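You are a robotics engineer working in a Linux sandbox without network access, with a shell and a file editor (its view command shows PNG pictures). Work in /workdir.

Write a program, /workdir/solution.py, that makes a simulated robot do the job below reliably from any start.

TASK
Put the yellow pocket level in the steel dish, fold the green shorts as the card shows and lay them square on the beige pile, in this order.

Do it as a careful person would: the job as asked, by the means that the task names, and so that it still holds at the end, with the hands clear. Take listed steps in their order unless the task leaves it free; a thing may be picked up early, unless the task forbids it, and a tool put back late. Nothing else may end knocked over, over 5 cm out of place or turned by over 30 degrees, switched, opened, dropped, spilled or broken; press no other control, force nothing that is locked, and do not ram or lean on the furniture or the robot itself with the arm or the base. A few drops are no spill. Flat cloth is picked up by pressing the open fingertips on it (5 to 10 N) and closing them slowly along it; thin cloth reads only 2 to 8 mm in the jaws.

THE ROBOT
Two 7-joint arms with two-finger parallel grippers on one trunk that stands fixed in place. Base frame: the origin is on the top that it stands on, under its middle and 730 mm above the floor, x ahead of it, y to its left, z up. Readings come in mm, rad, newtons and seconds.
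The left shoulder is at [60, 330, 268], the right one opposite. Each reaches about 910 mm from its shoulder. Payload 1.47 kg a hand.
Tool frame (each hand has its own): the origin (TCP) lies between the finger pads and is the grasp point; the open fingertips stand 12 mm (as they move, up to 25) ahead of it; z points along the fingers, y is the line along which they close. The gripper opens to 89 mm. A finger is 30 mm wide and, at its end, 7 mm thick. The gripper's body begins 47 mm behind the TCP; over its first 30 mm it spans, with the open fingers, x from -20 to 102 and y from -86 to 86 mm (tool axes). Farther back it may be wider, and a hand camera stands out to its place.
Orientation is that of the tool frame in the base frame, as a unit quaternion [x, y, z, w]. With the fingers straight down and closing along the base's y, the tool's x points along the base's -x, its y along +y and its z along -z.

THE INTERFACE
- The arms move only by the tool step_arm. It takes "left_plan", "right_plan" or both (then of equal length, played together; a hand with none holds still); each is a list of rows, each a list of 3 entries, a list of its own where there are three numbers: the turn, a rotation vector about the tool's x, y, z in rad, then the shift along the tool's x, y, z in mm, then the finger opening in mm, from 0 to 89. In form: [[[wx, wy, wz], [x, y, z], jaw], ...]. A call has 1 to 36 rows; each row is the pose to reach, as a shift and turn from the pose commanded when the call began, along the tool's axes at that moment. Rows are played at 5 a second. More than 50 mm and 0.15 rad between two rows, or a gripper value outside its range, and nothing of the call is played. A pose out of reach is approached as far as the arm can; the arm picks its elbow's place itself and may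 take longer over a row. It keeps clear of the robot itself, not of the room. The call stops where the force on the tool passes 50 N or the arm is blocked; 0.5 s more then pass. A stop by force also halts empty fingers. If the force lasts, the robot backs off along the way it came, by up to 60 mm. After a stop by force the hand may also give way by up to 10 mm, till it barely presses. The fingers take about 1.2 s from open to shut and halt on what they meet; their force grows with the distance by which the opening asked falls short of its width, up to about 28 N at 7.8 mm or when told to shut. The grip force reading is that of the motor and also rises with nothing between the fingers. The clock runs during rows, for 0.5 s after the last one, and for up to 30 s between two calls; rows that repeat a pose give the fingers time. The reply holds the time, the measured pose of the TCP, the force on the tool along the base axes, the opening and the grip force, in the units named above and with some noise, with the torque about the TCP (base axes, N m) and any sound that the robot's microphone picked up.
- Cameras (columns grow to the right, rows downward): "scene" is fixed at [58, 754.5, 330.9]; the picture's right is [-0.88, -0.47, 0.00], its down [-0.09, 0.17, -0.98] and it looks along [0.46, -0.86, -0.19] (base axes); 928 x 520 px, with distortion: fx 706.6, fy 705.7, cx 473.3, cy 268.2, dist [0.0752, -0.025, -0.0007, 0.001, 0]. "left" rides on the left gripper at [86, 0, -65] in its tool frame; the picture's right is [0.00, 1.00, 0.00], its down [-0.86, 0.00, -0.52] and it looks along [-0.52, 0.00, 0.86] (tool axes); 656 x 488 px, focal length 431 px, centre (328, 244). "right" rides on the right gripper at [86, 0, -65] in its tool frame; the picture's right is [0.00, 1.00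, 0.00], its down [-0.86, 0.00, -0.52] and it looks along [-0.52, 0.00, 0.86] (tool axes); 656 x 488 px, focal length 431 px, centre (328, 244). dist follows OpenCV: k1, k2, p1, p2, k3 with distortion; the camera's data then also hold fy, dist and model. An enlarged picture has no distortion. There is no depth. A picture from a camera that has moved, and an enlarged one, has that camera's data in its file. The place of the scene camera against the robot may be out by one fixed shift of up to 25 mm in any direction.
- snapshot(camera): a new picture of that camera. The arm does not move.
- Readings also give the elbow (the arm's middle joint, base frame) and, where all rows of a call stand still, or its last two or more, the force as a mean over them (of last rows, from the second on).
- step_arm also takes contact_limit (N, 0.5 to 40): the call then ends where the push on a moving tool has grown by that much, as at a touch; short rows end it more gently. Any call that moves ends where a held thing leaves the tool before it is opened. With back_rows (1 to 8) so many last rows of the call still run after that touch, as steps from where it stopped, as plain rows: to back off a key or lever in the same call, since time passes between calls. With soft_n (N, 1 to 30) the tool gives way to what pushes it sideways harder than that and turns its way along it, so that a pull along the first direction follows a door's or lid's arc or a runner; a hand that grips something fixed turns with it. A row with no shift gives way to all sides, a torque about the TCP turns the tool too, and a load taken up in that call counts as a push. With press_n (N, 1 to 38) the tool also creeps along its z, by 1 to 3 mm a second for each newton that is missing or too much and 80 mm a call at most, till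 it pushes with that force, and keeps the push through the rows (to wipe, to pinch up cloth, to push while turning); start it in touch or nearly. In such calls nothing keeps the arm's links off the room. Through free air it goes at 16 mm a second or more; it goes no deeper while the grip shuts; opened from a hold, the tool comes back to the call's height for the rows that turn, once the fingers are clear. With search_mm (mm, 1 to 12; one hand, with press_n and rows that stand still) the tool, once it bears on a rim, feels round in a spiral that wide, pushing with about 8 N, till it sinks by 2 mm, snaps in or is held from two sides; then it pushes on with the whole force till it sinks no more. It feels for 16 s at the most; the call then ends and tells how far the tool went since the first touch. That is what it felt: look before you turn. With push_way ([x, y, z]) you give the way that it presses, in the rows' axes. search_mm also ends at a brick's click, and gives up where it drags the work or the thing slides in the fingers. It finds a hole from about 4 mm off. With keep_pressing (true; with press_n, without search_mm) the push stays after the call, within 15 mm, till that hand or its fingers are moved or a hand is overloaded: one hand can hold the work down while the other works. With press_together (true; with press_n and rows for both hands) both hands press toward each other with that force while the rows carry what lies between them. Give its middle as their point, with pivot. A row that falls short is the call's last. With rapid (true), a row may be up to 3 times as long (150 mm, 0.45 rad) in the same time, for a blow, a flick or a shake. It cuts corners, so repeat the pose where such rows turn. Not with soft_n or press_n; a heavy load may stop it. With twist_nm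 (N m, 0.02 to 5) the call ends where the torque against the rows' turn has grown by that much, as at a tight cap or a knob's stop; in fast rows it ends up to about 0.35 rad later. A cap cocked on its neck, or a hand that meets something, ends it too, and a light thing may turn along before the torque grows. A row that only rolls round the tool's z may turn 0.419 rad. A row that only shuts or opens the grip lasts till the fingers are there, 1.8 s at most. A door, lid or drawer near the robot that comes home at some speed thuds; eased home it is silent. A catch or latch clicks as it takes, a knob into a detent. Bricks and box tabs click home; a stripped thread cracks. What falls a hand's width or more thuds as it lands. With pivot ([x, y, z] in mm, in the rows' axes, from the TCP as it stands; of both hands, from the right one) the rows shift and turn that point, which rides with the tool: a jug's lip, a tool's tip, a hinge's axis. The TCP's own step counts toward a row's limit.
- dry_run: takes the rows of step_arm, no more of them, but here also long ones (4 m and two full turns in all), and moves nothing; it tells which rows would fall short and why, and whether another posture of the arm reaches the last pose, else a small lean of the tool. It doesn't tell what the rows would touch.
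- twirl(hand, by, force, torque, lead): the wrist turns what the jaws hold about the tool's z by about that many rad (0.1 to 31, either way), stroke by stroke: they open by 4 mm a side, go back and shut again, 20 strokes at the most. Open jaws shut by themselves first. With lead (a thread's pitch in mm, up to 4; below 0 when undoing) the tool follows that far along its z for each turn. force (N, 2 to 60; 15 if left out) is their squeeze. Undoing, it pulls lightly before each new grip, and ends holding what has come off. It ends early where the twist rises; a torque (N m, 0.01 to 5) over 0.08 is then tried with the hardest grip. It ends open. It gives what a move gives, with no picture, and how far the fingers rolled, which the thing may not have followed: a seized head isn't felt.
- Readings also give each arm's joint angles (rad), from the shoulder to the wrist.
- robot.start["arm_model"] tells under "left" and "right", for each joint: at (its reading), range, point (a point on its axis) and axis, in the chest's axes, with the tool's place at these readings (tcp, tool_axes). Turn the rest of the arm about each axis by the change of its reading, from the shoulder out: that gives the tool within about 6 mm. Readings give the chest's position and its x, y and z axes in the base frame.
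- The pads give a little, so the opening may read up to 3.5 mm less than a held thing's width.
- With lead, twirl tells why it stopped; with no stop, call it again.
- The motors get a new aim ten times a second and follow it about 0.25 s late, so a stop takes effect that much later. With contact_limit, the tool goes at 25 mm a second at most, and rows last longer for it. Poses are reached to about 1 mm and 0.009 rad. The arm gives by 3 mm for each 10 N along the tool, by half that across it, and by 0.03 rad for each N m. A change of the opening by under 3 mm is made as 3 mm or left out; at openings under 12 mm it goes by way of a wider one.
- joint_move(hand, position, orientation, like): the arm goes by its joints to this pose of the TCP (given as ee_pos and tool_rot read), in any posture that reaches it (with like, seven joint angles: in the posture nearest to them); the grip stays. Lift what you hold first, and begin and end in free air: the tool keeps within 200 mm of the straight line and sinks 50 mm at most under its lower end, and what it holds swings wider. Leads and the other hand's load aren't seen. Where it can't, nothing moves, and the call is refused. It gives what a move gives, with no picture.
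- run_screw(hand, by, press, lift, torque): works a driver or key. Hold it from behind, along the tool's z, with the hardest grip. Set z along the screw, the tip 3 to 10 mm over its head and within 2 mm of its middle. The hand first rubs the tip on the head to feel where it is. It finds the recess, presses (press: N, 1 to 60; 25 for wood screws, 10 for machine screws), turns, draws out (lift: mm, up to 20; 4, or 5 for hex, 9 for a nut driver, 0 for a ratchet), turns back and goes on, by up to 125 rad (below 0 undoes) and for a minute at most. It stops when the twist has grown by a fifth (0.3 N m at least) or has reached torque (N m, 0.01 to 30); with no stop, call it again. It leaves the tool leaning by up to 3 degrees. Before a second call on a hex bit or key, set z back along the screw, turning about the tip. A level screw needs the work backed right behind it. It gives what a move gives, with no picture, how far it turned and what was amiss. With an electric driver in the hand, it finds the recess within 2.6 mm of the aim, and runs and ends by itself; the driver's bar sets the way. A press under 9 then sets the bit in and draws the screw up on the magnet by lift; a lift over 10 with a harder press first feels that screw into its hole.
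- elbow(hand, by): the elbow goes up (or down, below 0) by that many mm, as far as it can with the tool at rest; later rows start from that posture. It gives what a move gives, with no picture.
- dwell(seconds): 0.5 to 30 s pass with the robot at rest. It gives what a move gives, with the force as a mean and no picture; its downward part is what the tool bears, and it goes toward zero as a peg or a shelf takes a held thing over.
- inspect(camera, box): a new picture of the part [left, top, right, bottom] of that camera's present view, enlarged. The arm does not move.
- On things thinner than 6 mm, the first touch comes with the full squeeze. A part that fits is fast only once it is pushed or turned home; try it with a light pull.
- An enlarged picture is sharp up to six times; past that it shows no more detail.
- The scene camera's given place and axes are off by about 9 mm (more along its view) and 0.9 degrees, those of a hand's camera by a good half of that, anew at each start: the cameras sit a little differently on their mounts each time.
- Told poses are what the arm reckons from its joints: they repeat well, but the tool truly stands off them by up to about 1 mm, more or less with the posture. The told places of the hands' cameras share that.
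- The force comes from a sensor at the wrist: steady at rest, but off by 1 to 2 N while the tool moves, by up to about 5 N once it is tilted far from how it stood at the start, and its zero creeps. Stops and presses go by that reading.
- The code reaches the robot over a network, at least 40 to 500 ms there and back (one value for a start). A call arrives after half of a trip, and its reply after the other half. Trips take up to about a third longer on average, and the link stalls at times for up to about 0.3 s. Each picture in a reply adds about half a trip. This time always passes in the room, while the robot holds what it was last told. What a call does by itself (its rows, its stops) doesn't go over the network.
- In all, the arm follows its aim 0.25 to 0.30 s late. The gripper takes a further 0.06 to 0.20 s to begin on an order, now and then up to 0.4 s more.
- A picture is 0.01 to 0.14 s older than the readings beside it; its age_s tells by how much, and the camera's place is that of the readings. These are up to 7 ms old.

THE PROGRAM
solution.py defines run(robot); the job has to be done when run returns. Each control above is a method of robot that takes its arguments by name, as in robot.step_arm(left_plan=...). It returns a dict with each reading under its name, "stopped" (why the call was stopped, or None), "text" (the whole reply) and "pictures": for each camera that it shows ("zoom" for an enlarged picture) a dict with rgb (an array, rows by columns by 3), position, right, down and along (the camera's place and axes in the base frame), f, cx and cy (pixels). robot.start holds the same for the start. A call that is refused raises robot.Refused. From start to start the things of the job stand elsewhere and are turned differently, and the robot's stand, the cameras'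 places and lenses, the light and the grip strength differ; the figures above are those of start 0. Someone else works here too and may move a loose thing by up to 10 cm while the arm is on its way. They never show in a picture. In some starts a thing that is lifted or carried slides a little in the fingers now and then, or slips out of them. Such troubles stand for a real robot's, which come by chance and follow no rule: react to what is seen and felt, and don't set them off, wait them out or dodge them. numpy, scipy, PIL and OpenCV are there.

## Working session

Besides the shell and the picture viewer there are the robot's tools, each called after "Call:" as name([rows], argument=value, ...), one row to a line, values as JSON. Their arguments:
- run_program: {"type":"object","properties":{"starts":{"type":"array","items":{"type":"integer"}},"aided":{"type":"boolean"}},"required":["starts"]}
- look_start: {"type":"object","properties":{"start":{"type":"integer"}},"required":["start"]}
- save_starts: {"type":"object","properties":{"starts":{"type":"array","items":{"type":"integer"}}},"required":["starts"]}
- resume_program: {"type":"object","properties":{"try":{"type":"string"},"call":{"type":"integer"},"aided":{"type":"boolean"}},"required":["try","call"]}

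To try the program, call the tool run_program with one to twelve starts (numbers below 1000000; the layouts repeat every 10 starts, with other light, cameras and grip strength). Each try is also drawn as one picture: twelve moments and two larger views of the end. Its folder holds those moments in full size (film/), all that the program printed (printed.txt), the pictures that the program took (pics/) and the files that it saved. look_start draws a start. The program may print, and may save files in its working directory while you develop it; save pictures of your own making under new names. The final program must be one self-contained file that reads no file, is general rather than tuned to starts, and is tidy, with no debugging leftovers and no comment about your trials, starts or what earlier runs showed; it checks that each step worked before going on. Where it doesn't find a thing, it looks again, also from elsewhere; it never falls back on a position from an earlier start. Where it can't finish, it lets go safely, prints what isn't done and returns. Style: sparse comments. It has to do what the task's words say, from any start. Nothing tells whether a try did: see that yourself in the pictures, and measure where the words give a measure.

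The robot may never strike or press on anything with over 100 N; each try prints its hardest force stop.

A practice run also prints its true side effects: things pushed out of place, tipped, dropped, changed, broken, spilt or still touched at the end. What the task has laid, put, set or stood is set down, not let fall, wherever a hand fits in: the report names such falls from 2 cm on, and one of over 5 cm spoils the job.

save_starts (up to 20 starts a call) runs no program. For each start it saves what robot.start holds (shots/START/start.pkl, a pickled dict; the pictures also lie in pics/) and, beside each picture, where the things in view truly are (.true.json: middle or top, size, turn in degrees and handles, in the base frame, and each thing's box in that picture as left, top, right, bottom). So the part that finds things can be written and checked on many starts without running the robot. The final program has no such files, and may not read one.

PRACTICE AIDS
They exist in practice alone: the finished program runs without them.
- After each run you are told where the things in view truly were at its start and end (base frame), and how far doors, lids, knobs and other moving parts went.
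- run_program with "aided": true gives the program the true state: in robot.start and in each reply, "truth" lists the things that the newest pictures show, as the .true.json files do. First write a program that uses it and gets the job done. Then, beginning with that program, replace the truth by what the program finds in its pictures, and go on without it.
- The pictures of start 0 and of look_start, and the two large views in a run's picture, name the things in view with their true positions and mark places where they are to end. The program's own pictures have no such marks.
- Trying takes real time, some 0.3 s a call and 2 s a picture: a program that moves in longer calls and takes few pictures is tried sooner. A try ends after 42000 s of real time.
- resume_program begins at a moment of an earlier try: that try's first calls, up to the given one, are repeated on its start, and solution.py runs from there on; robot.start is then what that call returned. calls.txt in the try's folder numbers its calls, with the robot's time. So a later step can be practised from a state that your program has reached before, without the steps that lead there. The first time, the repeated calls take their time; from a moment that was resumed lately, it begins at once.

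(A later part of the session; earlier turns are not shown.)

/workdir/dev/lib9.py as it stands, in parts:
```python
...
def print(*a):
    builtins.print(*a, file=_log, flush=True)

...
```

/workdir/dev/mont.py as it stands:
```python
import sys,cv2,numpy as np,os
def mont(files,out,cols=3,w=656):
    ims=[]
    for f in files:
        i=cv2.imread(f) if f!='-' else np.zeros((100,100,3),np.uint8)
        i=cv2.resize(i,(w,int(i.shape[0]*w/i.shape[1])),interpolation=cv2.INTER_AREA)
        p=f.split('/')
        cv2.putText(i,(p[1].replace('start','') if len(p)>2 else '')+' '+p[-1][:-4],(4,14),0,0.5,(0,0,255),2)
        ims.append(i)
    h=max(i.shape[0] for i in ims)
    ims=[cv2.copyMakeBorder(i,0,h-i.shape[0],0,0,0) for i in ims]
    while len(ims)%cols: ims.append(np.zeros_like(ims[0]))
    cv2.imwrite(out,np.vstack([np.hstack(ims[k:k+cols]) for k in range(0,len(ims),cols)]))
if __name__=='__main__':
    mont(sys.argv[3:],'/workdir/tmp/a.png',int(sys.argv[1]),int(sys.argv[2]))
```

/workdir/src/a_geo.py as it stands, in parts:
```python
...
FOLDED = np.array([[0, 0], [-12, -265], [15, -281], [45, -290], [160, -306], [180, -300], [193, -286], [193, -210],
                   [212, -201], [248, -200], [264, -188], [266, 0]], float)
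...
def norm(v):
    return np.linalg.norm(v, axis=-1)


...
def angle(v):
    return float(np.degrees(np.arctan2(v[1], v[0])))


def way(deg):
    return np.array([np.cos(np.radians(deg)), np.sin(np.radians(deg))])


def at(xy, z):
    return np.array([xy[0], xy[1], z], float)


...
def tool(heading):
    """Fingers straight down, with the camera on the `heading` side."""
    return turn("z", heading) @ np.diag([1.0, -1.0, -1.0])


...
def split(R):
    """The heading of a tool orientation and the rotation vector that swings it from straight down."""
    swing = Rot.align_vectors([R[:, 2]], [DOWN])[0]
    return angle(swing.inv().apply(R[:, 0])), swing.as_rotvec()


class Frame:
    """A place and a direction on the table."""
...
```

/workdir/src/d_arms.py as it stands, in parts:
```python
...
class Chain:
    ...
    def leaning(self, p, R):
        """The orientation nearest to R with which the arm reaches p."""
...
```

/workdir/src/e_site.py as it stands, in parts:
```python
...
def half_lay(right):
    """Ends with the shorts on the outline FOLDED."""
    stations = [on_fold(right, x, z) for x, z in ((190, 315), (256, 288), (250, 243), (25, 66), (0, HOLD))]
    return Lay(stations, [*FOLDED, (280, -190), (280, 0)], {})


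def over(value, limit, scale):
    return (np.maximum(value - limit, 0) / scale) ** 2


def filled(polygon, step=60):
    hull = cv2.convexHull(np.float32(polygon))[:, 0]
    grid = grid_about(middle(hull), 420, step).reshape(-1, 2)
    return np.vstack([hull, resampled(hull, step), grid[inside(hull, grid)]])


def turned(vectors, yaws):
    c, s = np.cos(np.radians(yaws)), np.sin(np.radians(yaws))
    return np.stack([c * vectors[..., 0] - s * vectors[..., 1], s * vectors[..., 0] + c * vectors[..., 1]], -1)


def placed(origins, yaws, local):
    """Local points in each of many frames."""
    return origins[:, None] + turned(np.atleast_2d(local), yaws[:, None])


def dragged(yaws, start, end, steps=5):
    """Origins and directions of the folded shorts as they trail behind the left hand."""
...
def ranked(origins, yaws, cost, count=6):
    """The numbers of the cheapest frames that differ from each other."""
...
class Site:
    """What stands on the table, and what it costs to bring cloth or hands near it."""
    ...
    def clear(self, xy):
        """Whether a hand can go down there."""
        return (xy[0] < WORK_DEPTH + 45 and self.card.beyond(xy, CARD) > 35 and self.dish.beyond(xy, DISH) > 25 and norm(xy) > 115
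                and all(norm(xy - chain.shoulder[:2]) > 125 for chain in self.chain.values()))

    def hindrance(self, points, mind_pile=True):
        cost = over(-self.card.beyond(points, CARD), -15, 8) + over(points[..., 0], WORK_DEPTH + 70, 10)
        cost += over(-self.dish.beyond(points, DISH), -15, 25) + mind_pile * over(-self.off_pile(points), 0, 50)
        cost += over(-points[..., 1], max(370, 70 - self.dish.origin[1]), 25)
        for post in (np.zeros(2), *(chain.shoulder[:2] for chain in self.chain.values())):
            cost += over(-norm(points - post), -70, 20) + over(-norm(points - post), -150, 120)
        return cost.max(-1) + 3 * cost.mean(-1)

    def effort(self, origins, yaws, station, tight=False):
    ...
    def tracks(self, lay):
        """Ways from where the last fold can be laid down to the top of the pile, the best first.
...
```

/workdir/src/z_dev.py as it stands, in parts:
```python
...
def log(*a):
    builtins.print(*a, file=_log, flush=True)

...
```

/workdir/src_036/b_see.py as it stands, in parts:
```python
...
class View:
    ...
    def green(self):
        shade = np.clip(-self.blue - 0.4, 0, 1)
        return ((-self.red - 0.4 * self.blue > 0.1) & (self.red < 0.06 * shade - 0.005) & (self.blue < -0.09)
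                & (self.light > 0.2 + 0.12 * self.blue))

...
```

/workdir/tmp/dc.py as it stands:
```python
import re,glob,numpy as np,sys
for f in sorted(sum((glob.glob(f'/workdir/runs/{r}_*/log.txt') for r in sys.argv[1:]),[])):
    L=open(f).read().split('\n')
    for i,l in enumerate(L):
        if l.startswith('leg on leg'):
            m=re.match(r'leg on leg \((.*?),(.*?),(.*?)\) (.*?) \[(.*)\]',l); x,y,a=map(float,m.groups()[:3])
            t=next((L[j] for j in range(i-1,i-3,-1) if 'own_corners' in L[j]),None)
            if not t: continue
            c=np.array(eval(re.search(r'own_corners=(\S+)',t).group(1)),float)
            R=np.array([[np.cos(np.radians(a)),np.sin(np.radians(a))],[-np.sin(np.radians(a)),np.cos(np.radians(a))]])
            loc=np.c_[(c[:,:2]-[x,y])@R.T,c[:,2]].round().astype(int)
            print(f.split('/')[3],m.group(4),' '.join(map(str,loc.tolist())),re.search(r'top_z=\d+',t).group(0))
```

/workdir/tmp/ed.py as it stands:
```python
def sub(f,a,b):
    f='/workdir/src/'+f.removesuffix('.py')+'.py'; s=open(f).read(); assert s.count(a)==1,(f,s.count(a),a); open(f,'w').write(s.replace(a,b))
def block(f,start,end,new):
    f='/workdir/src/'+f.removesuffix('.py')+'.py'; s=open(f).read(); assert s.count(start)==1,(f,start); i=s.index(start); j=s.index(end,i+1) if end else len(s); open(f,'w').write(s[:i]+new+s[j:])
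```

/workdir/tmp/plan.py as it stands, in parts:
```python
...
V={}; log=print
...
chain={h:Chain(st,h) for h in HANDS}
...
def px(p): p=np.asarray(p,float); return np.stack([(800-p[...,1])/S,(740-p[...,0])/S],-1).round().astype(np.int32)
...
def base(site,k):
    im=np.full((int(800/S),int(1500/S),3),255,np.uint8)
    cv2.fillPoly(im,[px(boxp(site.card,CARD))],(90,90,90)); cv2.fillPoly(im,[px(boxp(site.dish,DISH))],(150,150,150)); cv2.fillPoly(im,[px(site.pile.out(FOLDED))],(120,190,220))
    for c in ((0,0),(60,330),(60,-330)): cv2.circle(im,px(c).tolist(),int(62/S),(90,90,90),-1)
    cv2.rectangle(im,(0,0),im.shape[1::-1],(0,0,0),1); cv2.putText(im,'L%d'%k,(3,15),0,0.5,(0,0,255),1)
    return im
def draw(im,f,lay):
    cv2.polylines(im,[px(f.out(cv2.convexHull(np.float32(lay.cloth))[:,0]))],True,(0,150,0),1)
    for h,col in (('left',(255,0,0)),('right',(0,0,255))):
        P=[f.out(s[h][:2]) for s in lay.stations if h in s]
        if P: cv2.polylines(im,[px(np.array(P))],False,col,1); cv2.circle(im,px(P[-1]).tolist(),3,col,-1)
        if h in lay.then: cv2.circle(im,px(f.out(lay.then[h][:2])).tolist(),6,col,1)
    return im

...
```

View /workdir/tmp/a.png

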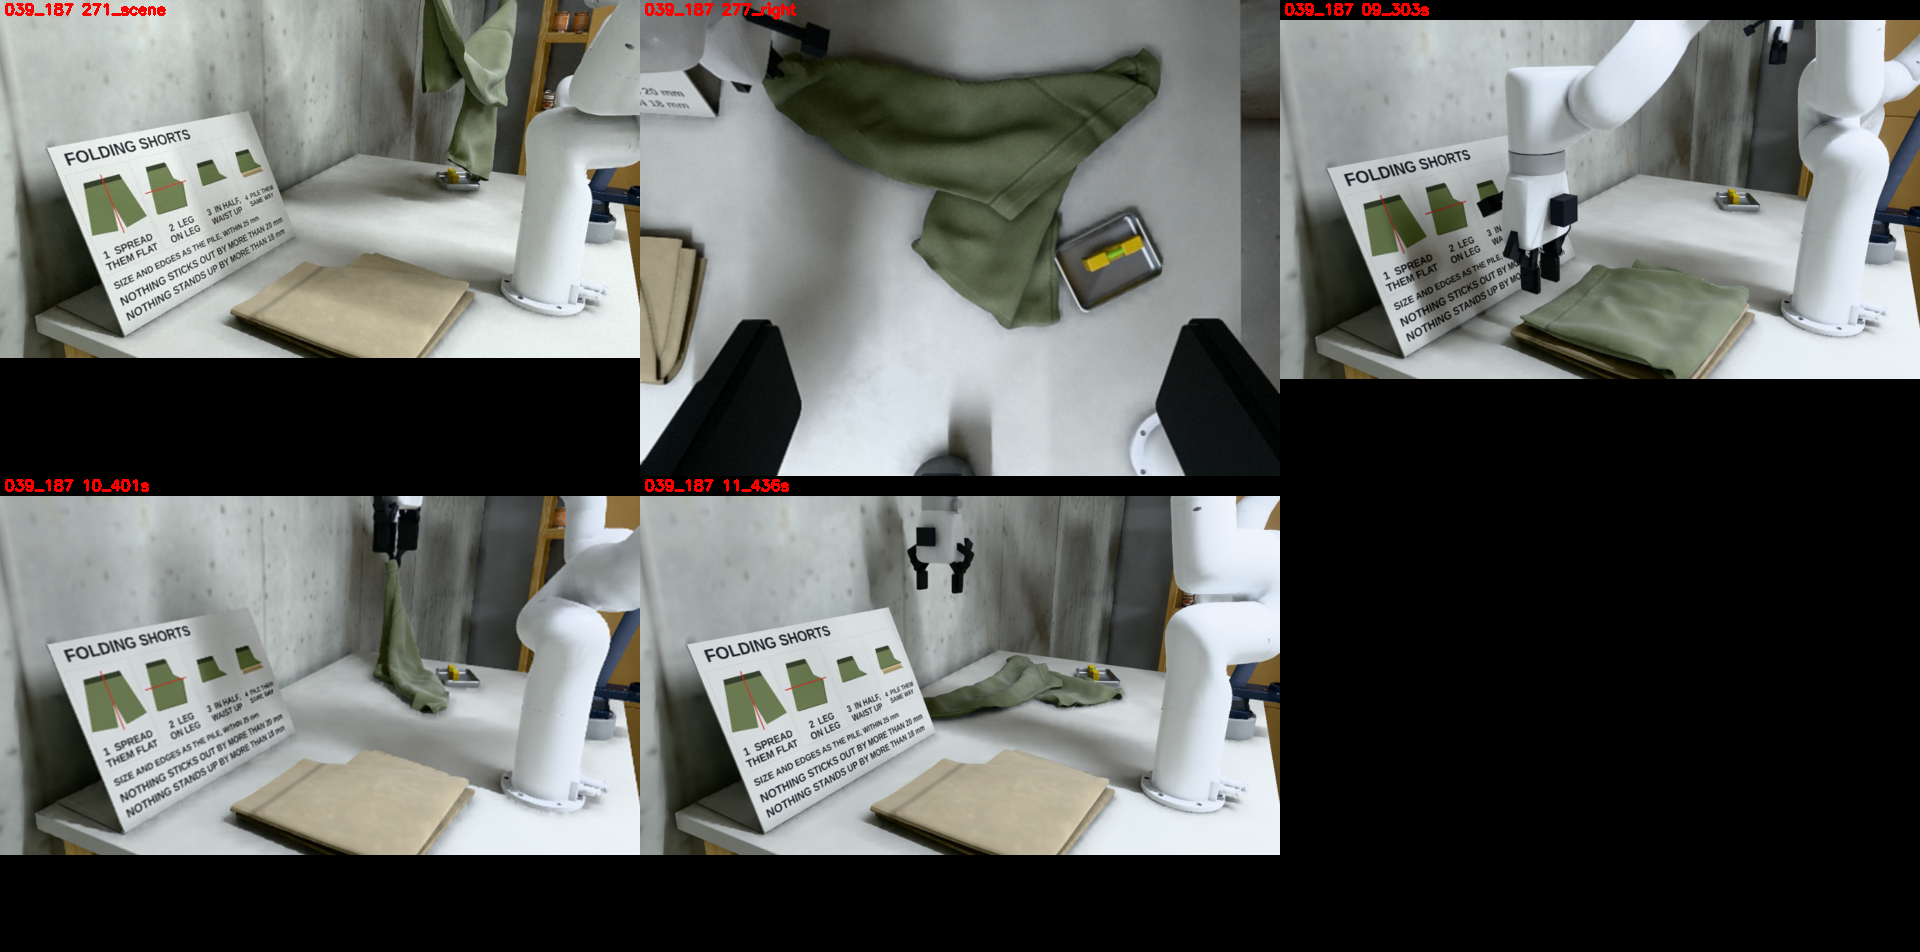

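```bash
cd /workdir; python3 - <<'E'
import glob,re
for f in sorted(glob.glob('runs/03[3-9]_*/log.txt')):
    L=open(f).read()
    for part in L.split('\nleg on leg')[1:]:
        head=part.split('\n')[0]
        p=re.search(r'pinched.*?l (\[.*?\]) g(\S+) F(\[.*?\]) \| r (\[.*?\]) g(\S+) F(\[.*?\])',part)
        t=re.search(r'carried.*?l (\[.*?\]) g(\S+) F(\[.*?\]) \| r (\[.*?\]) g(\S+) F(\[.*?\])\n\s+T green.*?own_corners=(\[\[.*?\]\])',part)
        if not(p and t): continue
        c=eval(t.group(7)); z=eval(t.group(1))[2]
        print(f[5:17],L.split('\n')[0][8:60].ljust(50),re.search(r'width (\d+)',head).group(1),'z',eval(p.group(1))[2],eval(p.group(4))[2],'g',p.group(2),p.group(5),'->',t.group(2),t.group(5),'Fz',eval(t.group(3))[2],eval(t.group(6))[2],'drop',[z-k[2] for k in c])
E
```

```text
036_start160 {'ph': 12}                                         271 z 32 30 g 10.8 10.8 -> 8.5 10.3 Fz -1.9 -1.5 drop [216, 208, 241, 256]
036_start161 {'ph': 12}                                         260 z 31 30 g 9.6 10.4 -> 6.7 10.0 Fz -0.4 -3.5 drop [208, 180, 244, 251]
036_start162 {'ph': 8, 'rin': 34}                               271 z 32 30 g 8.1 10.5 -> 7.5 9.9 Fz -2.0 -1.2 drop [284, 191, 245, 271]
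036_start163 {'ph': 12}                                         253 z 31 31 g 9.2 9.9 -> 8.2 8.9 Fz 0.0 -2.6 drop [191, 199, 222, 242]
036_start165 {'ph': 8}                                          269 z 30 30 g 7.9 10.4 -> 7.2 8.6 Fz -0.7 0.7 drop [213, 169, 231, 231]
036_start166 {'ph': 12}                                         269 z 30 30 g 11.6 12.1 -> 11.6 11.6 Fz -0.7 -1.4 drop [215, 188, 257, 271]
036_start167 {'ph': 8, 'rin': 34}                               279 z 29 33 g 9.3 9.3 -> 7.7 8.0 Fz -2.0 -0.5 drop [324, 158, 283, 277]
036_start168 {'ph': 16}                                         261 z 30 30 g 8.4 10.4 -> 7.2 9.6 Fz -1.1 -2.0 drop [177, 210, 269, 260]
036_start169 {'ph': 12}                                         268 z 29 30 g 11.5 10.2 -> 11.5 9.3 Fz -2.2 -0.2 drop [331, 197, 240, 301]
036_start175 {'lean': 20, 'forced': 14, 'ph': 12}               268 z 30 31 g 10.9 10.2 -> 10.2 9.6 Fz -1.5 -1.4 drop [212, 188, 240, 237]
036_start176 {'ph': 8, 'rin': 34}                               268 z 30 29 g 10.9 9.2 -> 9.2 8.4 Fz -1.3 -0.4 drop [319, 184, 264, 309]
039_start180 {'rin': 46, 'nip': 20}                             280 z 30 31 g 10.0 11.2 -> 8.0 10.4 Fz -1.5 -0.9 drop [233, 198, 262, 246]
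039_start181 {'rin': 58, 'nip': 15}                             271 z 30 31 g 11.2 13.6 -> 10.8 10.0 Fz -1.2 -1.6 drop [214, 202, 230, 250]
039_start182 {'rin': 46, 'nip': 15}                             268 z 30 31 g 10.8 10.5 -> 10.1 8.0 Fz -0.5 -2.0 drop [202, 175, 227, 242]
039_start183 {'rin': 58, 'nip': 20}                             271 z 34 29 g 11.3 13.7 -> 9.8 10.5 Fz -1.5 -1.0 drop [271, 200, 231, 310]
039_start184 {'rin': 46, 'nip': 25}                             273 z 30 30 g 10.9 10.9 -> 9.6 10.6 Fz -0.8 -1.9 drop [216, 187, 226, 225]
039_start185 {'rin': 58, 'nip': 10, 'dir': 72}                  265 z 30 29 g 10.8 11.2 -> 10.0 10.4 Fz -0.2 -2.4 drop [226, 208, 224, 245]
039_start186 {'rin': 46, 'nip': 20}                             280 z 30 30 g 11.2 10.4 -> 10.8 10.0 Fz -0.8 -2.0 drop [214, 193, 247, 248]
039_start187 {'rin': 46, 'nip': 10, 'dir': 72}                  264 z 30 32 g 11.7 10.9 -> 10.9 9.6 Fz -0.6 0.9 drop [212, 205, 223, 237]
039_start189 {'rin': 58, 'nip': 15}                             275 z 31 31 g 9.6 11.3 -> 8.1 7.5 Fz -1.3 -2.9 drop [217, 212, 208, 234]
039_start194 {'rin': 58, 'nip': 20}                             272 z 31 30 g 10.9 12.8 -> 9.5 11.6 Fz -1.0 -0.4 drop [228, 202, 233, 254]
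039_start196 {'rin': 58, 'nip': 15, 'skew': 8}                  257 z 30 30 g 9.5 8.7 -> 9.1 8.0 Fz -0.2 -2.2 drop [212, 201, 229, 240]
```

```bash
cd /workdir; python3 tmp/dc.py 039; python3 dev/mont.py 3 640 runs/039_start183/k05C.png runs/039_start183/k06D.png runs/039_start183/pics/156_scene.png runs/039_start183/pics/180_scene.png runs/039_start181/k06D.png runs/039_start185/pics/182_scene.png;  grep -A8 "^spread" runs/039_start183/log.txt | cut -c1-200
```

```text
039_start181 length 473 width 271 area 115974 [-465, -236, 16] [-461, -284, 15] [-3, -186, 26] [-7, -171, 12] top_z=37
039_start182 length 482 width 268 area 115970 [-478, -263, 10] [-456, -279, 8] [-20, -157, 28] [-14, -173, 13] top_z=45
039_start183 length 482 width 271 area 115011 [-468, -268, 12] [-469, -272, 33] [-9, -180, 27] [-16, -172, 14] top_z=45
039_start184 length 485 width 273 area 119168 [-486, -272, 6] [-456, -279, 17] [-6, -177, 27] [-27, -172, 19] top_z=40
039_start185 length 479 width 265 area 114041 [-479, -262, 3] [-472, -253, 26] [-16, -186, 35] [-19, -162, 21] top_z=48
039_start186 length 465 width 280 area 117984 [-472, -259, 6] [-451, -290, 20] [-1, -183, 10] [-16, -165, 13] top_z=36
039_start187 length 482 width 264 area 117942 [-476, -278, 4] [-473, -274, 20] [-18, -187, 38] [-10, -170, 5] top_z=47
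039_start189 length 487 width 275 area 122771 [-459, -268, 16] [-467, -278, 6] [-26, -172, 26] [-27, -154, 7] top_z=37
039_start194 length 480 width 272 area 120851 [-477, -262, 2] [-462, -279, 15] [-16, -190, 28] [-15, -170, 17] top_z=43
039_start196 length 469 width 257 area 108663 [-451, -262, 9] [-460, -262, 29] [-9, -182, 31] [-15, -171, 23] top_z=47
spread (577,16,3.1) area 218843 widths [254.2 273.9 270.7 300.1] hems [-444.   56. -446.  -10.]
   q ('l', [69, -32, -1, 165, 0, 47, 72])
   touch t=219.1 real=3529 | l [160, 81, 30] g19.9 F[0.2, -0.1, 0.0]
   touch t=220.5 real=3571 | l [161, 81, 28] g19.9 F[-0.3, 0.3, 4.1]
   stroked t=222.5 real=3634 | l [161, 32, 28] g19.9 F[1.0, 1.4, 3.9]
   q ('l', [69, -20, 4, 140, 2, 60, 76])
   hems [-442.    0. -448.  -10.]
   q ('l', [69, -12, 5, 149, 2, 43, 76]) ('r', [34, 31, 2, 93, -1, 56, -147])
   touch t=236.0 real=3748 | l [159, -13, 21] g71.4 F[-0.7, 1.2, 7.5] | r [551, 16, 26] g48.8 F[-1.0, -0.7, 5.2]
```

View /workdir/tmp/a.png

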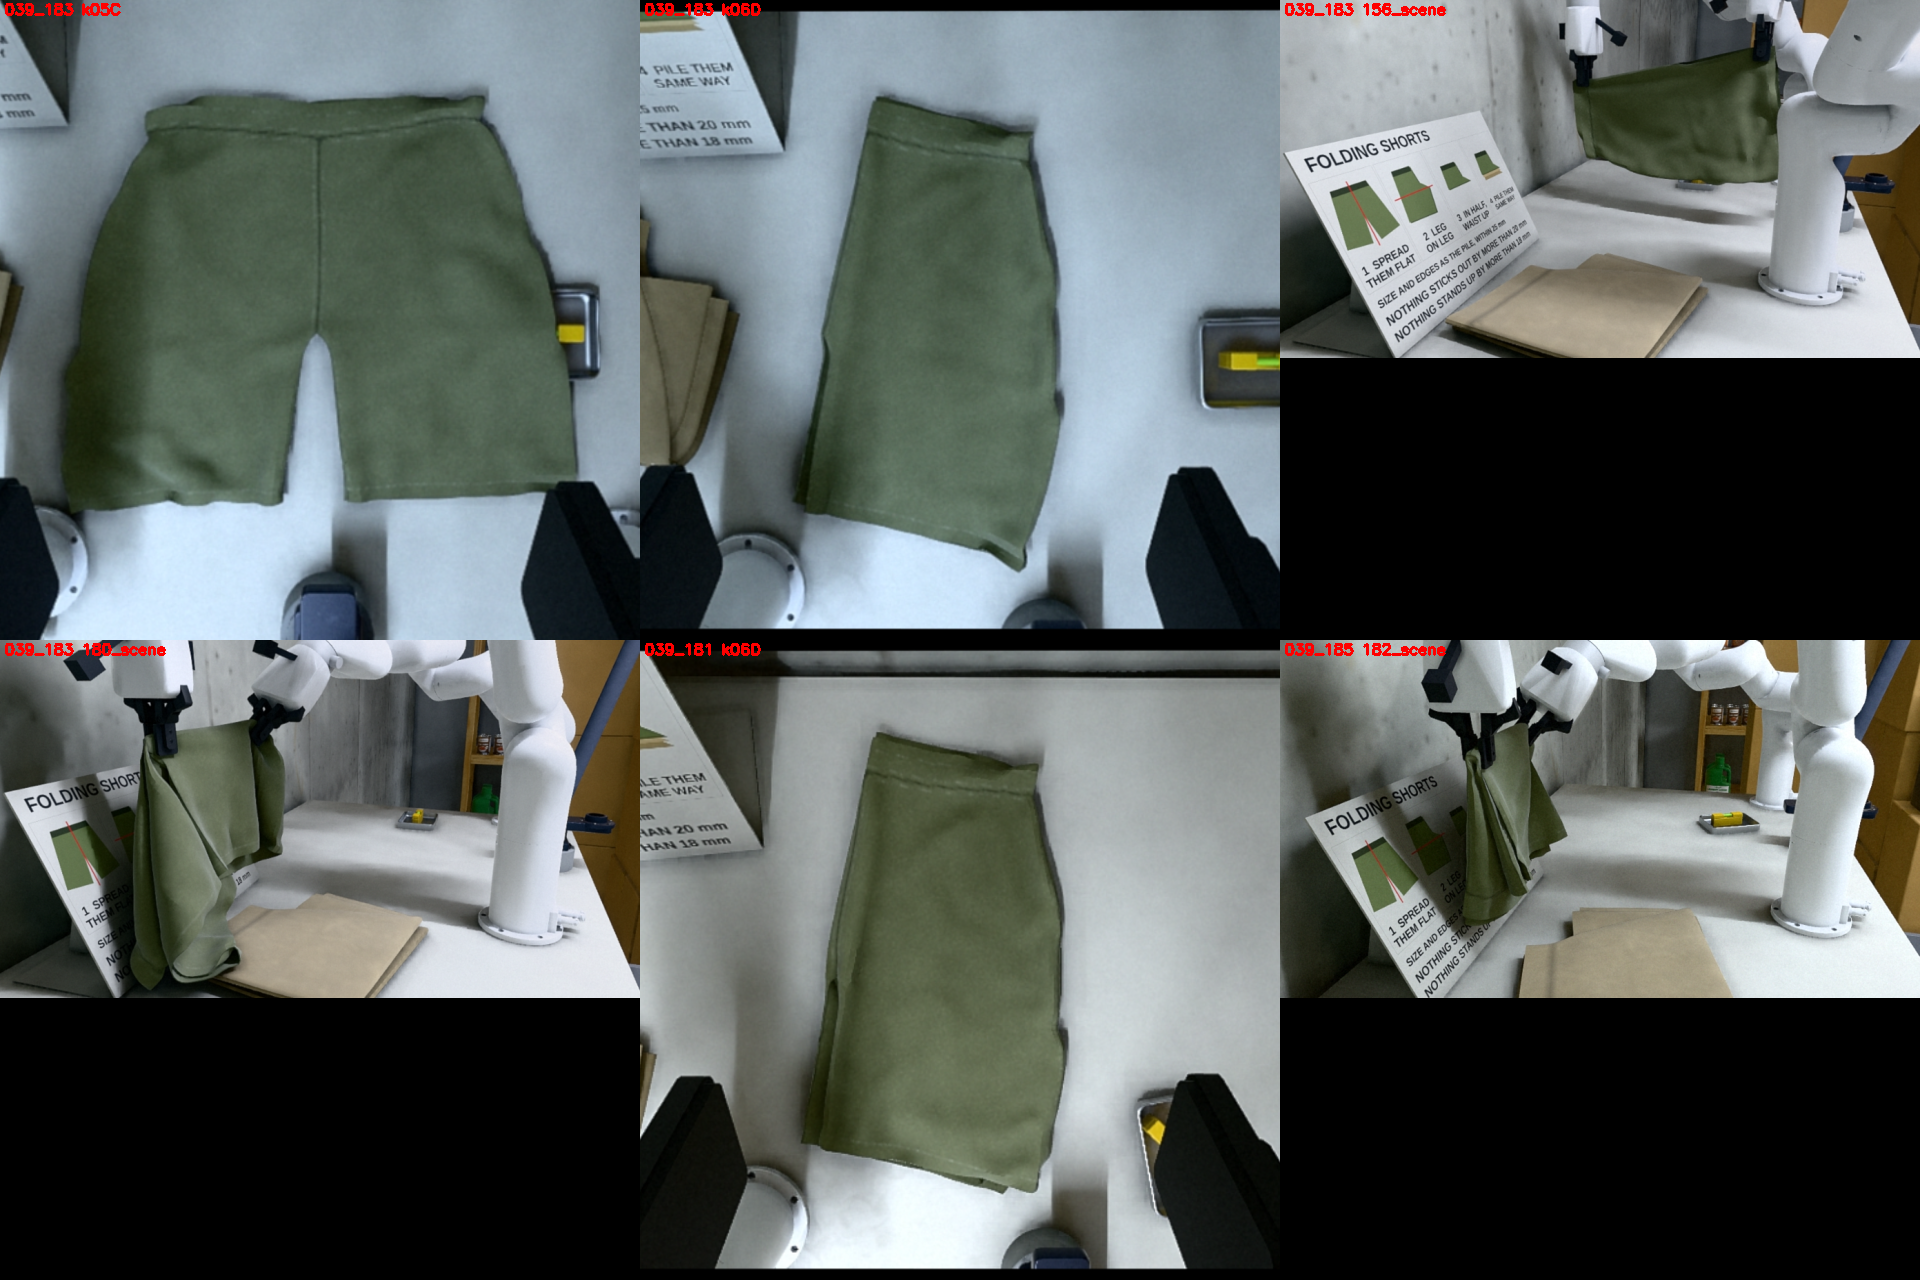

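```bash
cd /workdir; rm -rf src_039; cp -r src src_039; cat tmp/plan3.py; cat tmp/ed.py; cat tmp/v32.py; cat build.py; sed -n '/^def find_card/,$p' src/b_see.py
```

```text
exec(open('/workdir/tmp/plan.py').read().split('rows=[]')[0])
ims=[]
for var in eval(sys.argv[2]):
  V.clear(); V.update(var); print(V)
  for k in [int(a) for a in sys.argv[1]]:
    site=Site(chain,*[Frame(*f) for f in sites[k]]); t0=time.time(); print('L',k,end='')
    right=np.array([-13,-190.]); lay=half_lay(right)
    out=[]; log=lambda *a: out.extend(a)
    a,b=next(site.tracks(lay)); f=a[0]; tr=a+b
    im=base(site,k); draw(im,f,lay)
    for g,col in ((FOLD_GRIP,(255,0,255)),):
        cv2.polylines(im,[px(np.array([t.out(g) for t in tr]))],False,col,1)
    cv2.polylines(im,[px(np.array([t.out(FOLD_GRIP+right) for t in a]))],False,(0,0,0),1)
    cv2.polylines(im,[px(b[0].out(FOLDED))],True,(200,200,0),1)
    lean=[np.degrees(norm(split(chain['right'].leaning(at(g.out(s['right'][:2]),s['right'][2]),tool(90)))[1])) for g,s in [(f,s) for s in lay.stations[1:3]]+[(b[0],lay.stations[-1])]]
    print(*out[3:],'offset',site.pile.into(f.origin).round(),'yaws',np.round([f.yaw,b[0].yaw,site.pile.yaw]),'lean',np.round(lean),'right end',b[0].out(FOLD_GRIP+right).round(),'%.1fs'%(time.time()-t0))
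    ims.append(im)
while len(ims)%5: ims.append(ims[0]*0)
cv2.imwrite('/workdir/tmp/a.png',np.vstack([np.hstack(ims[i:i+5]) for i in range(0,len(ims),5)]))
def sub(f,a,b):
    f='/workdir/src/'+f.removesuffix('.py')+'.py'; s=open(f).read(); assert s.count(a)==1,(f,s.count(a),a); open(f,'w').write(s.replace(a,b))
def block(f,start,end,new):
    f='/workdir/src/'+f.removesuffix('.py')+'.py'; s=open(f).read(); assert s.count(start)==1,(f,start); i=s.index(start); j=s.index(end,i+1) if end else len(s); open(f,'w').write(s[:i]+new+s[j:])
import sys; sys.path.insert(0,'/workdir/dev'); from mkvar import make
make({180:dict(rin=46,nip=20),181:dict(rin=58,nip=15),182:dict(rin=46,nip=15),183:dict(rin=58,nip=20),184:dict(rin=46,nip=25),185:dict(rin=58,nip=10,dir=72),
186:dict(rin=46,nip=20),187:dict(rin=46,nip=10,dir=72),188:dict(rin=58,nip=25),189:dict(rin=58,nip=15),194:dict(rin=58,nip=20),196:dict(rin=58,nip=15,skew=8)})
import sys,re,ast
parts=['a_geo','b_see','c_cloth','d_arms','e_site','f_job']
s=''.join(open(f'/workdir/src/{p}.py').read() for p in parts)
mode=sys.argv[1]
if mode=='final':
    s=''.join(l for l in s.splitlines(True) if not l.rstrip().endswith('#dev'))
    s=re.sub(r'V\.get\("\w+", ([^()]*)\)',r'\1',s).replace('**pressing(press)','press_n=press')
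    assert not re.search(r'\bV\.get|GHOST|pressing\(|\blog\(',s.replace('np.log(','')), re.findall(r'.*(?:V\.get|GHOST|pressing\(|[^.]\blog\().*',s)
else:
    s+=open('/workdir/src/z_dev.py').read()+open('/workdir/src/variants.py').read()
    if mode=='ghost': s=s.replace('\nGHOST = False','\nGHOST = True')
ast.parse(s)
open('/workdir/solution.py','w').write(s); print('ok',len(s.splitlines()))
def find_card(views):
    """The footprint of the leaning card, from its lines of print."""
    rays = []
    for view in views:
        light = view.rgb.astype(np.float32).mean(-1) + 6
        paper = cv2.morphologyEx(light, cv2.MORPH_CLOSE, np.ones((1, 9)))
        tinted = cv2.dilate((view.blue < -0.2).astype(np.uint8), np.ones((9, 9))) > 0
        white, depth = (paper * view.light > 0.4 * light) & ~tinted, 1 - light / paper
        ink = white & (depth > max(0.1, 6 * np.median(depth[white]) if white.any() else 0))
        dense = cv2.blur(ink.astype(np.float32), (31, 25)) > 0.08
        count, labels = cv2.connectedComponents(dense.astype(np.uint8))
        for label in range(1, count):
            px = np.argwhere(ink & (labels == label))[:, ::-1]
            if len(px) > 600 and np.ptp(view.on_level(px, 0), axis=0).max() > 210 and view.on_level(px, 0)[:, 0].min() > 300:
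                rays.append((view, px))
    if not rays:
        return None
    view, px = max(rays, key=lambda found: len(found[1]))
    low = view.on_level(px, 15)
    rays = [(view, px) for view, px in rays if abs(np.median(view.on_level(px, 15)[:, 1]) - np.median(low[:, 1])) < 0.7 * CARD[1]]
    yaw = max(np.arange(-30, 30, 0.5), key=lambda a: (np.histogram(low @ way(a), np.arange(0, 1200, 3))[0] ** 2).sum())
    front = np.percentile(low @ way(yaw), 1) - 15
    normal, along = at(way(yaw), -CARD_LEAN), []
    for view, px in rays:
        d = view.ray(px)
        along.append((view.pos + d * ((front - view.pos @ normal) / (d @ normal))[:, None])[:, :2] @ way(yaw + 90))
    right = min(np.percentile(a, 0.5) for a in along) - 25
    return Frame(Frame((0, 0), yaw).out(np.array([front, right]) + CARD / 2), yaw)
```

```bash
cd /workdir; python3 - <<'E'
exec(open('/workdir/tmp/ed.py').read())
block('a_geo','# Where the folded shorts\' weight rests','\n\nclass Trouble','''# Where the left hand holds the folded shorts, the way of a pull that doesn't turn them, and how soon they fall in behind any other.
FOLD_GRIP = np.array([40.0, -32.0])
DRAG_WAY, DRAG_LENGTH = 129.0, 180.0
''')
block('e_site','def dragged(','def ranked(','''def trailing(grips, yaws, pulls, lengths):
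    """The grips and directions that the folded shorts pass before a straight pull brings them to these."""
    off = np.tan(np.radians(yaws + DRAG_WAY - pulls) / 2)
    return [(grips - s[:, None] * way(pulls).T, pulls - DRAG_WAY + 2 * np.degrees(np.arctan(off * np.exp(s / DRAG_LENGTH))))
            for s in np.linspace(lengths, 0, 3, endpoint=False)]


''')
block('e_site','    def tracks(self, lay):',None,'''    def tracks(self, lay):
        """Ways from where the last fold can be laid down to the top of the pile, as lists of frames, the best first."""
        rng, count = np.random.default_rng(0), 20000
        skews = rng.normal(0, 3, count)
        lengths = 240 * rng.random((2, count)) ** 2
        states = [(np.tile(self.pile.out(FOLD_GRIP), (count, 1)), self.pile.yaw + skews)]
        for length in lengths:
            states = trailing(*states[0], states[0][1] + rng.uniform(V.get("lo", 80), V.get("hi", 175), count), length) + states
        states[0] = states[0][0], states[0][1] + 2
        states = [(grips - turned(FOLD_GRIP, yaws), yaws) for grips, yaws in states]
        cost = sum(self.effort(*states[0], station, True) for station in lay.stations)
        cost += sum(self.effort(*state, {"left": lay.stations[-1]["left"]}, True) for state in states[3::3])
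        cost += np.max([self.hindrance(placed(*state, filled(lay.cloth)), False) for state in states[:5:2] + states[3:4]], axis=0)
        cost += (skews / 2) ** 2 + lengths.sum(0) / 40
        for i in ranked(*states[0], cost):
            log("   track skew %.1f" % skews[i], "lengths", lengths[::-1, i])  #dev
            yield [Frame(origins[i], yaws[i]) for origins, yaws in states]
''')
E
cat > tmp/plan3.py <<'E'
exec(open('/workdir/tmp/plan.py').read().split('rows=[]')[0])
ims=[]
for var in eval(sys.argv[2]):
  V.clear(); V.update(var); print(V)
  for k in [int(a) for a in sys.argv[1]]:
    site=Site(chain,*[Frame(*f) for f in sites[k]]); t0=time.time(); print('L',k,end='')
    right=np.array([-13,-190.]); lay=half_lay(right)
    out=[]; log=lambda *a: out.extend(a)
    tr=next(site.tracks(lay)); f=tr[0]
    im=base(site,k); draw(im,f,lay)
    cv2.polylines(im,[px(np.array([t.out(FOLD_GRIP) for t in tr]))],False,(255,0,255),1)
    cv2.polylines(im,[px(tr[3].out(FOLDED))],True,(200,200,0),1)
    lean=[np.degrees(norm(split(chain['right'].leaning(at(g.out(s['right'][:2]),s['right'][2]),tool(90)))[1])) for g,s in [(f,s) for s in lay.stations[1:3]]+[(f,lay.stations[-1])]]
    pulls=[angle(tr[i+3].out(FOLD_GRIP)-tr[i].out(FOLD_GRIP))-site.pile.yaw for i in (0,3)]
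    print(*out[1:],'pulls',np.round(pulls),'yaws',np.round([f.yaw,tr[3].yaw,site.pile.yaw]),'lean',np.round(lean),'%.1fs'%(time.time()-t0))
    ims.append(im)
while len(ims)%5: ims.append(ims[0]*0)
cv2.imwrite('/workdir/tmp/a.png',np.vstack([np.hstack(ims[i:i+5]) for i in range(0,len(ims),5)]))
E
python3 tmp/plan3.py 0123456789 "[dict()]"; head -c 2500 tmp/plan.py
```

```text
{}
L 0[224.5 414.1] -2 cost 0.0    track skew 0.0 lengths [0. 0.] pulls [146. 140.] yaws [-2. -4. -4.] lean [7. 2. 0.] 2.4s
L 1[168.8 645.3] 2 cost 7.2    track skew -1.7 lengths [107.4  27.2] pulls [107. 163.] yaws [  2. -12.  -5.] lean [51. 46. 13.] 2.2s
L 2[230.7 676.9] -12 cost 1.6    track skew 0.0 lengths [0. 0.] pulls [146. 140.] yaws [-12. -14. -14.] lean [43. 39. 22.] 2.4s
L 3[250.9 658.6] -7 cost 6.9    track skew -3.1 lengths [18.2  1.2] pulls [108. 147.] yaws [ -7. -10.  -7.] lean [51. 47. 19.] 2.5s
L 4[168.7 646.9] 1 cost 7.9    track skew 0.1 lengths [ 97.2 143.6] pulls [  65. -185.] yaws [  1. -17.  24.] lean [50. 46. 14.] 2.4s
L 5[287.6 626.9] -6 cost 35.0    track skew -9.3 lengths [40.3 82.1] pulls [ 90. 156.] yaws [ -6. -11.  17.] lean [49. 45. 14.] 2.3s
L 6[160.7 563.7] 10 cost 6.5    track skew 0.1 lengths [196.   16.8] pulls [126.  87.] yaws [10. -4. -8.] lean [44. 39.  0.] 2.1s
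L 7[201.2 663.1] -4 cost 2.0    track skew -0.3 lengths [ 2.7 10.9] pulls [128. 161.] yaws [-4. -6. -4.] lean [49. 45. 18.] 2.2s
L 8[238.1 472. ] 2 cost 0.3    track skew -0.4 lengths [0. 0.] pulls [105. 171.] yaws [2. 0. 0.] lean [23. 18.  0.] 2.2s
L 9[215.8 645.2] -3 cost 3.0    track skew -0.3 lengths [60.9  0.1] pulls [170. 148.] yaws [-3. 10. 10.] lean [49. 44. 14.] 2.3s
exec(open('/workdir/tmp/p.py').read())
import pickle
V={}; log=print
exec(open('/workdir/src/d_arms.py').read()); exec(open('/workdir/src/e_site.py').read())
st=pickle.load(open('/workdir/shots/6/start.pkl','rb'))
chain={h:Chain(st,h) for h in HANDS}
import os
if os.path.exists('/workdir/tmp/sites.pkl'): sites=pickle.load(open('/workdir/tmp/sites.pkl','rb'))
else:
    sites=[]
    for k in range(10):
        vs=survey(k)[:3]
        pile=find_pile(vs[2]) or find_pile(vs[1]); card=find_card(vs[1:]); dish=find_dish(vs[0],(300,-330),330)
        sites.append([(f.origin,f.yaw) for f in (card,dish,pile)])
    pickle.dump(sites,open('/workdir/tmp/sites.pkl','wb'))
S=4.1
def px(p): p=np.asarray(p,float); return np.stack([(800-p[...,1])/S,(740-p[...,0])/S],-1).round().astype(np.int32)
def boxp(f,size): return f.out(np.array([[1,1],[1,-1],[-1,-1],[-1,1]])*np.array(size[:2])/2)
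def base(site,k):
    im=np.full((int(800/S),int(1500/S),3),255,np.uint8)
    cv2.fillPoly(im,[px(boxp(site.card,CARD))],(90,90,90)); cv2.fillPoly(im,[px(boxp(site.dish,DISH))],(150,150,150)); cv2.fillPoly(im,[px(site.pile.out(FOLDED))],(120,190,220))
    for c in ((0,0),(60,330),(60,-330)): cv2.circle(im,px(c).tolist(),int(62/S),(90,90,90),-1)
    cv2.rectangle(im,(0,0),im.shape[1::-1],(0,0,0),1); cv2.putText(im,'L%d'%k,(3,15),0,0.5,(0,0,255),1)
    return im
def draw(im,f,lay):
    cv2.polylines(im,[px(f.out(cv2.convexHull(np.float32(lay.cloth))[:,0]))],True,(0,150,0),1)
    for h,col in (('left',(255,0,0)),('right',(0,0,255))):
        P=[f.out(s[h][:2]) for s in lay.stations if h in s]
        if P: cv2.polylines(im,[px(np.array(P))],False,col,1); cv2.circle(im,px(P[-1]).tolist(),3,col,-1)
        if h in lay.then: cv2.circle(im,px(f.out(lay.then[h][:2])).tolist(),6,col,1)
    return im

src=open('/workdir/src/e_site.py').read().split('\n')
over0=over
def why(site,lay,f):
    global over
    rec={}
    def over(v,l,s):
        r=over0(v,l,s); key=(sys._getframe(1).f_lineno,l,s); rec[key]=rec.get(key,0)+float(np.max(r)); return r
    site.cost(lay,f.origin[None],np.array([f.yaw])); over=over0
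    print('      ',['%.0f %s (%s,%s)'%(v,src[k[0]-1].strip()[12:30],k[1],k[2]) for k,v in rec.items() if v>2.5])
rows=[]
for k in [int(a) for a in sys.argv[1]]:
    site=Site(chain,*[Frame(*f) for f in sites[k]]); row=[]; t0=time.time(); print('L',k)
    im=base(site,k)
    for lay in (trail_lay('left'),diagonal_lay('left')):
        f=site.place(lay)[1]; why(site,lay,f); draw(im,f,lay)
    row.append
```

View /workdir/tmp/a.png

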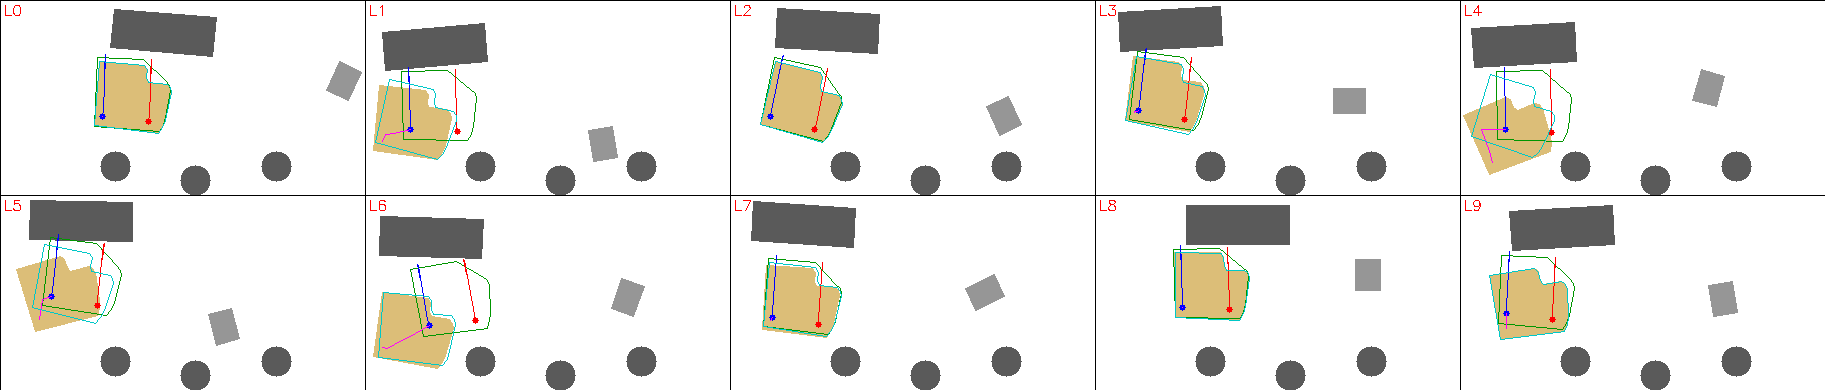

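```bash
cd /workdir; python3 - <<'E'
exec(open('/workdir/tmp/ed.py').read())
sub('a_geo','DRAG_WAY, DRAG_LENGTH = 129.0, 180.0\n','''DRAG_WAY, DRAG_LENGTH = 129.0, 190.0
# By how much the folded shorts lag behind the hands when laid down, and when the right hand pushes them round.
LAY_LAG, PUSH_LAG = 3.0, 17.0
''')
block('e_site','    def tracks(self, lay):',None,'''    def tracks(self, lay):
        """Ways from where the last fold can be laid down to the top of the pile, the best first.

        Each is two lists of frames: both hands draw the shorts through the first, the left hand alone through the second.
        """
        rng, count = np.random.default_rng(0), 25000
        askew, pushed = rng.normal(0, 1.5, count), rng.uniform(3, 28, count) * (rng.random(count) < 0.4)
        lengths = 260 * rng.random((2, count)) ** 1.5 * (rng.random((2, count)) < 0.6)
        pulls = self.pile.yaw + rng.uniform(60, 170, (2, count))
        alone = trailing(np.tile(self.pile.out(FOLD_GRIP), (count, 1)), self.pile.yaw + askew, pulls[1], lengths[1])
        free = trailing(*alone[0], pulls[0], lengths[0])
        leads = np.linspace(LAY_LAG - pushed, np.where(pushed > 0, PUSH_LAG, LAY_LAG), len(free))
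        together = [(grips, yaws + lead) for (grips, yaws), lead in zip(free + free[-1:], [*leads, LAY_LAG])]
        together, alone = ([(grips - turned(FOLD_GRIP, yaws), yaws) for grips, yaws in part] for part in (together, alone))
        cost = sum(self.effort(*together[0], station, True) for station in lay.stations)
        cost += sum(self.effort(*state, lay.stations[-1], True) for state in together[2:]) / 2
        cost += np.max([self.hindrance(placed(*state, filled(lay.cloth)), False) for state in (*together[:2], *alone[:2])], axis=0)
        cost += sum(over(np.abs(pull - part[0][1] - DRAG_WAY), 35, 8) for pull, part in zip(pulls, (together, alone)))
        cost += (askew / 1.5) ** 2 + (pushed / 12) ** 2 + 1.5 * (pushed > 0) + (lengths[0] + 1.5 * lengths[1]) / 60 + (lengths[1] > 0)
        for i in ranked(*together[0], cost):
            log("   track askew %.1f pushed %.0f" % (askew[i], pushed[i]), "lengths", lengths[:, i], "pulls", pulls[:, i] - self.pile.yaw)  #dev
            yield [[Frame(origins[i], yaws[i]) for origins, yaws in part] for part in (together, alone)]
''')
block('e_site','def trailing(','def ranked(','''def trailing(grips, yaws, pulls, lengths):
    """The grips and directions that the folded shorts go through in a straight pull that ends at these."""
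    off = np.tan(np.radians(yaws + DRAG_WAY - pulls) / 2)
    return [(grips - s[:, None] * way(pulls).T, pulls - DRAG_WAY + 2 * np.degrees(np.arctan(off * np.exp(s / DRAG_LENGTH))))
            for s in np.linspace(lengths, 0, 4)]


''')
E
python3 - <<'E'
s=open('/workdir/tmp/plan3.py').read()
i=s.index("    tr=next("); j=s.index("    ims.append(im)")
s=s[:i]+'''    a,b=next(site.tracks(lay)); f=a[0]; tr=a+b
    im=base(site,k); draw(im,f,lay)
    cv2.polylines(im,[px(np.array([t.out(FOLD_GRIP) for t in tr]))],False,(255,0,255),1)
    cv2.polylines(im,[px(np.array([t.out(FOLD_GRIP+right) for t in a]))],False,(0,0,0),1)
    cv2.polylines(im,[px(b[0].out(FOLDED))],True,(200,200,0),1)
    lean=[np.degrees(norm(split(chain['right'].leaning(at(g.out(s['right'][:2]),s['right'][2]),tool(90)))[1])) for g,s in [(f,s) for s in lay.stations[1:3]]+[(a[-2],lay.stations[-1])]]
    print(*out[1:],'yaws',np.round([f.yaw,a[-2].yaw,b[0].yaw,site.pile.yaw]),'lean',np.round(lean),'%.1fs'%(time.time()-t0))
'''+s[j:]
open('/workdir/tmp/plan3.py','w').write(s)
E
python3 tmp/plan3.py 0123456789 "[dict()]"
```

```text
{}
L 0[223.9 413.4] -1 cost 0.0    track askew -0.0 pushed 0 lengths [0. 0.] pulls [135.7 142.7] yaws [-1. -1. -4. -4.] lean [8. 3. 0.] 3.1s
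L 1[173.2 627.5] 3 cost 10.9    track askew -0.9 pushed 7 lengths [ 42.2 100.3] pulls [116.2 116.5] yaws [ 3. 19.  2. -5.] lean [48. 44. 23.] 3.1s
L 2[233.1 664.5] -10 cost 2.1    track askew -0.0 pushed 0 lengths [12.  0.] pulls [120.8 120.3] yaws [-10. -11. -14. -14.] lean [42. 38. 21.] 3.1s
L 3[249.4 679.9] -11 cost 4.9    track askew -0.3 pushed 6 lengths [0. 0.] pulls [132.  135.8] yaws [-11.  10.  -7.  -7.] lean [48. 44. 27.] 2.7s
L 4[196.2 659.4] -7 cost 15.8    track askew -1.0 pushed 15 lengths [  8.1 159.4] pulls [ 70.4 143.3] yaws [-7. 20.  3. 24.] lean [42. 38. 25.] 2.8s
L 5[198.9 668.5] -5 cost 8.6    track askew -0.1 pushed 25 lengths [8.1 0. ] pulls [118.5 138.1] yaws [-5. 34. 17. 17.] lean [49. 45. 37.] 2.9s
L 6[141.6 555. ] 16 cost 7.9    track askew 0.5 pushed 0 lengths [  0.  206.4] pulls [162.2 118.7] yaws [16. 16. 13. -8.] lean [50. 45.  0.] 2.7s
L 7[209.2 652.1] -3 cost 2.4    track askew -0.2 pushed 0 lengths [26.2  0. ] pulls [143.6 120.9] yaws [-3. -1. -4. -4.] lean [49. 44. 19.] 2.5s
L 8[237.6 471.3] 3 cost 0.6    track askew -0.4 pushed 0 lengths [0. 0.] pulls [153.1 136.5] yaws [ 3.  3. -0.  0.] lean [24. 20.  0.] 2.5s
L 9[224.1 619. ] 1 cost 3.8    track askew -1.3 pushed 0 lengths [75.3  0. ] pulls [151.3 130.1] yaws [ 1. 12.  9. 10.] lean [50. 46. 14.] 2.7s
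```

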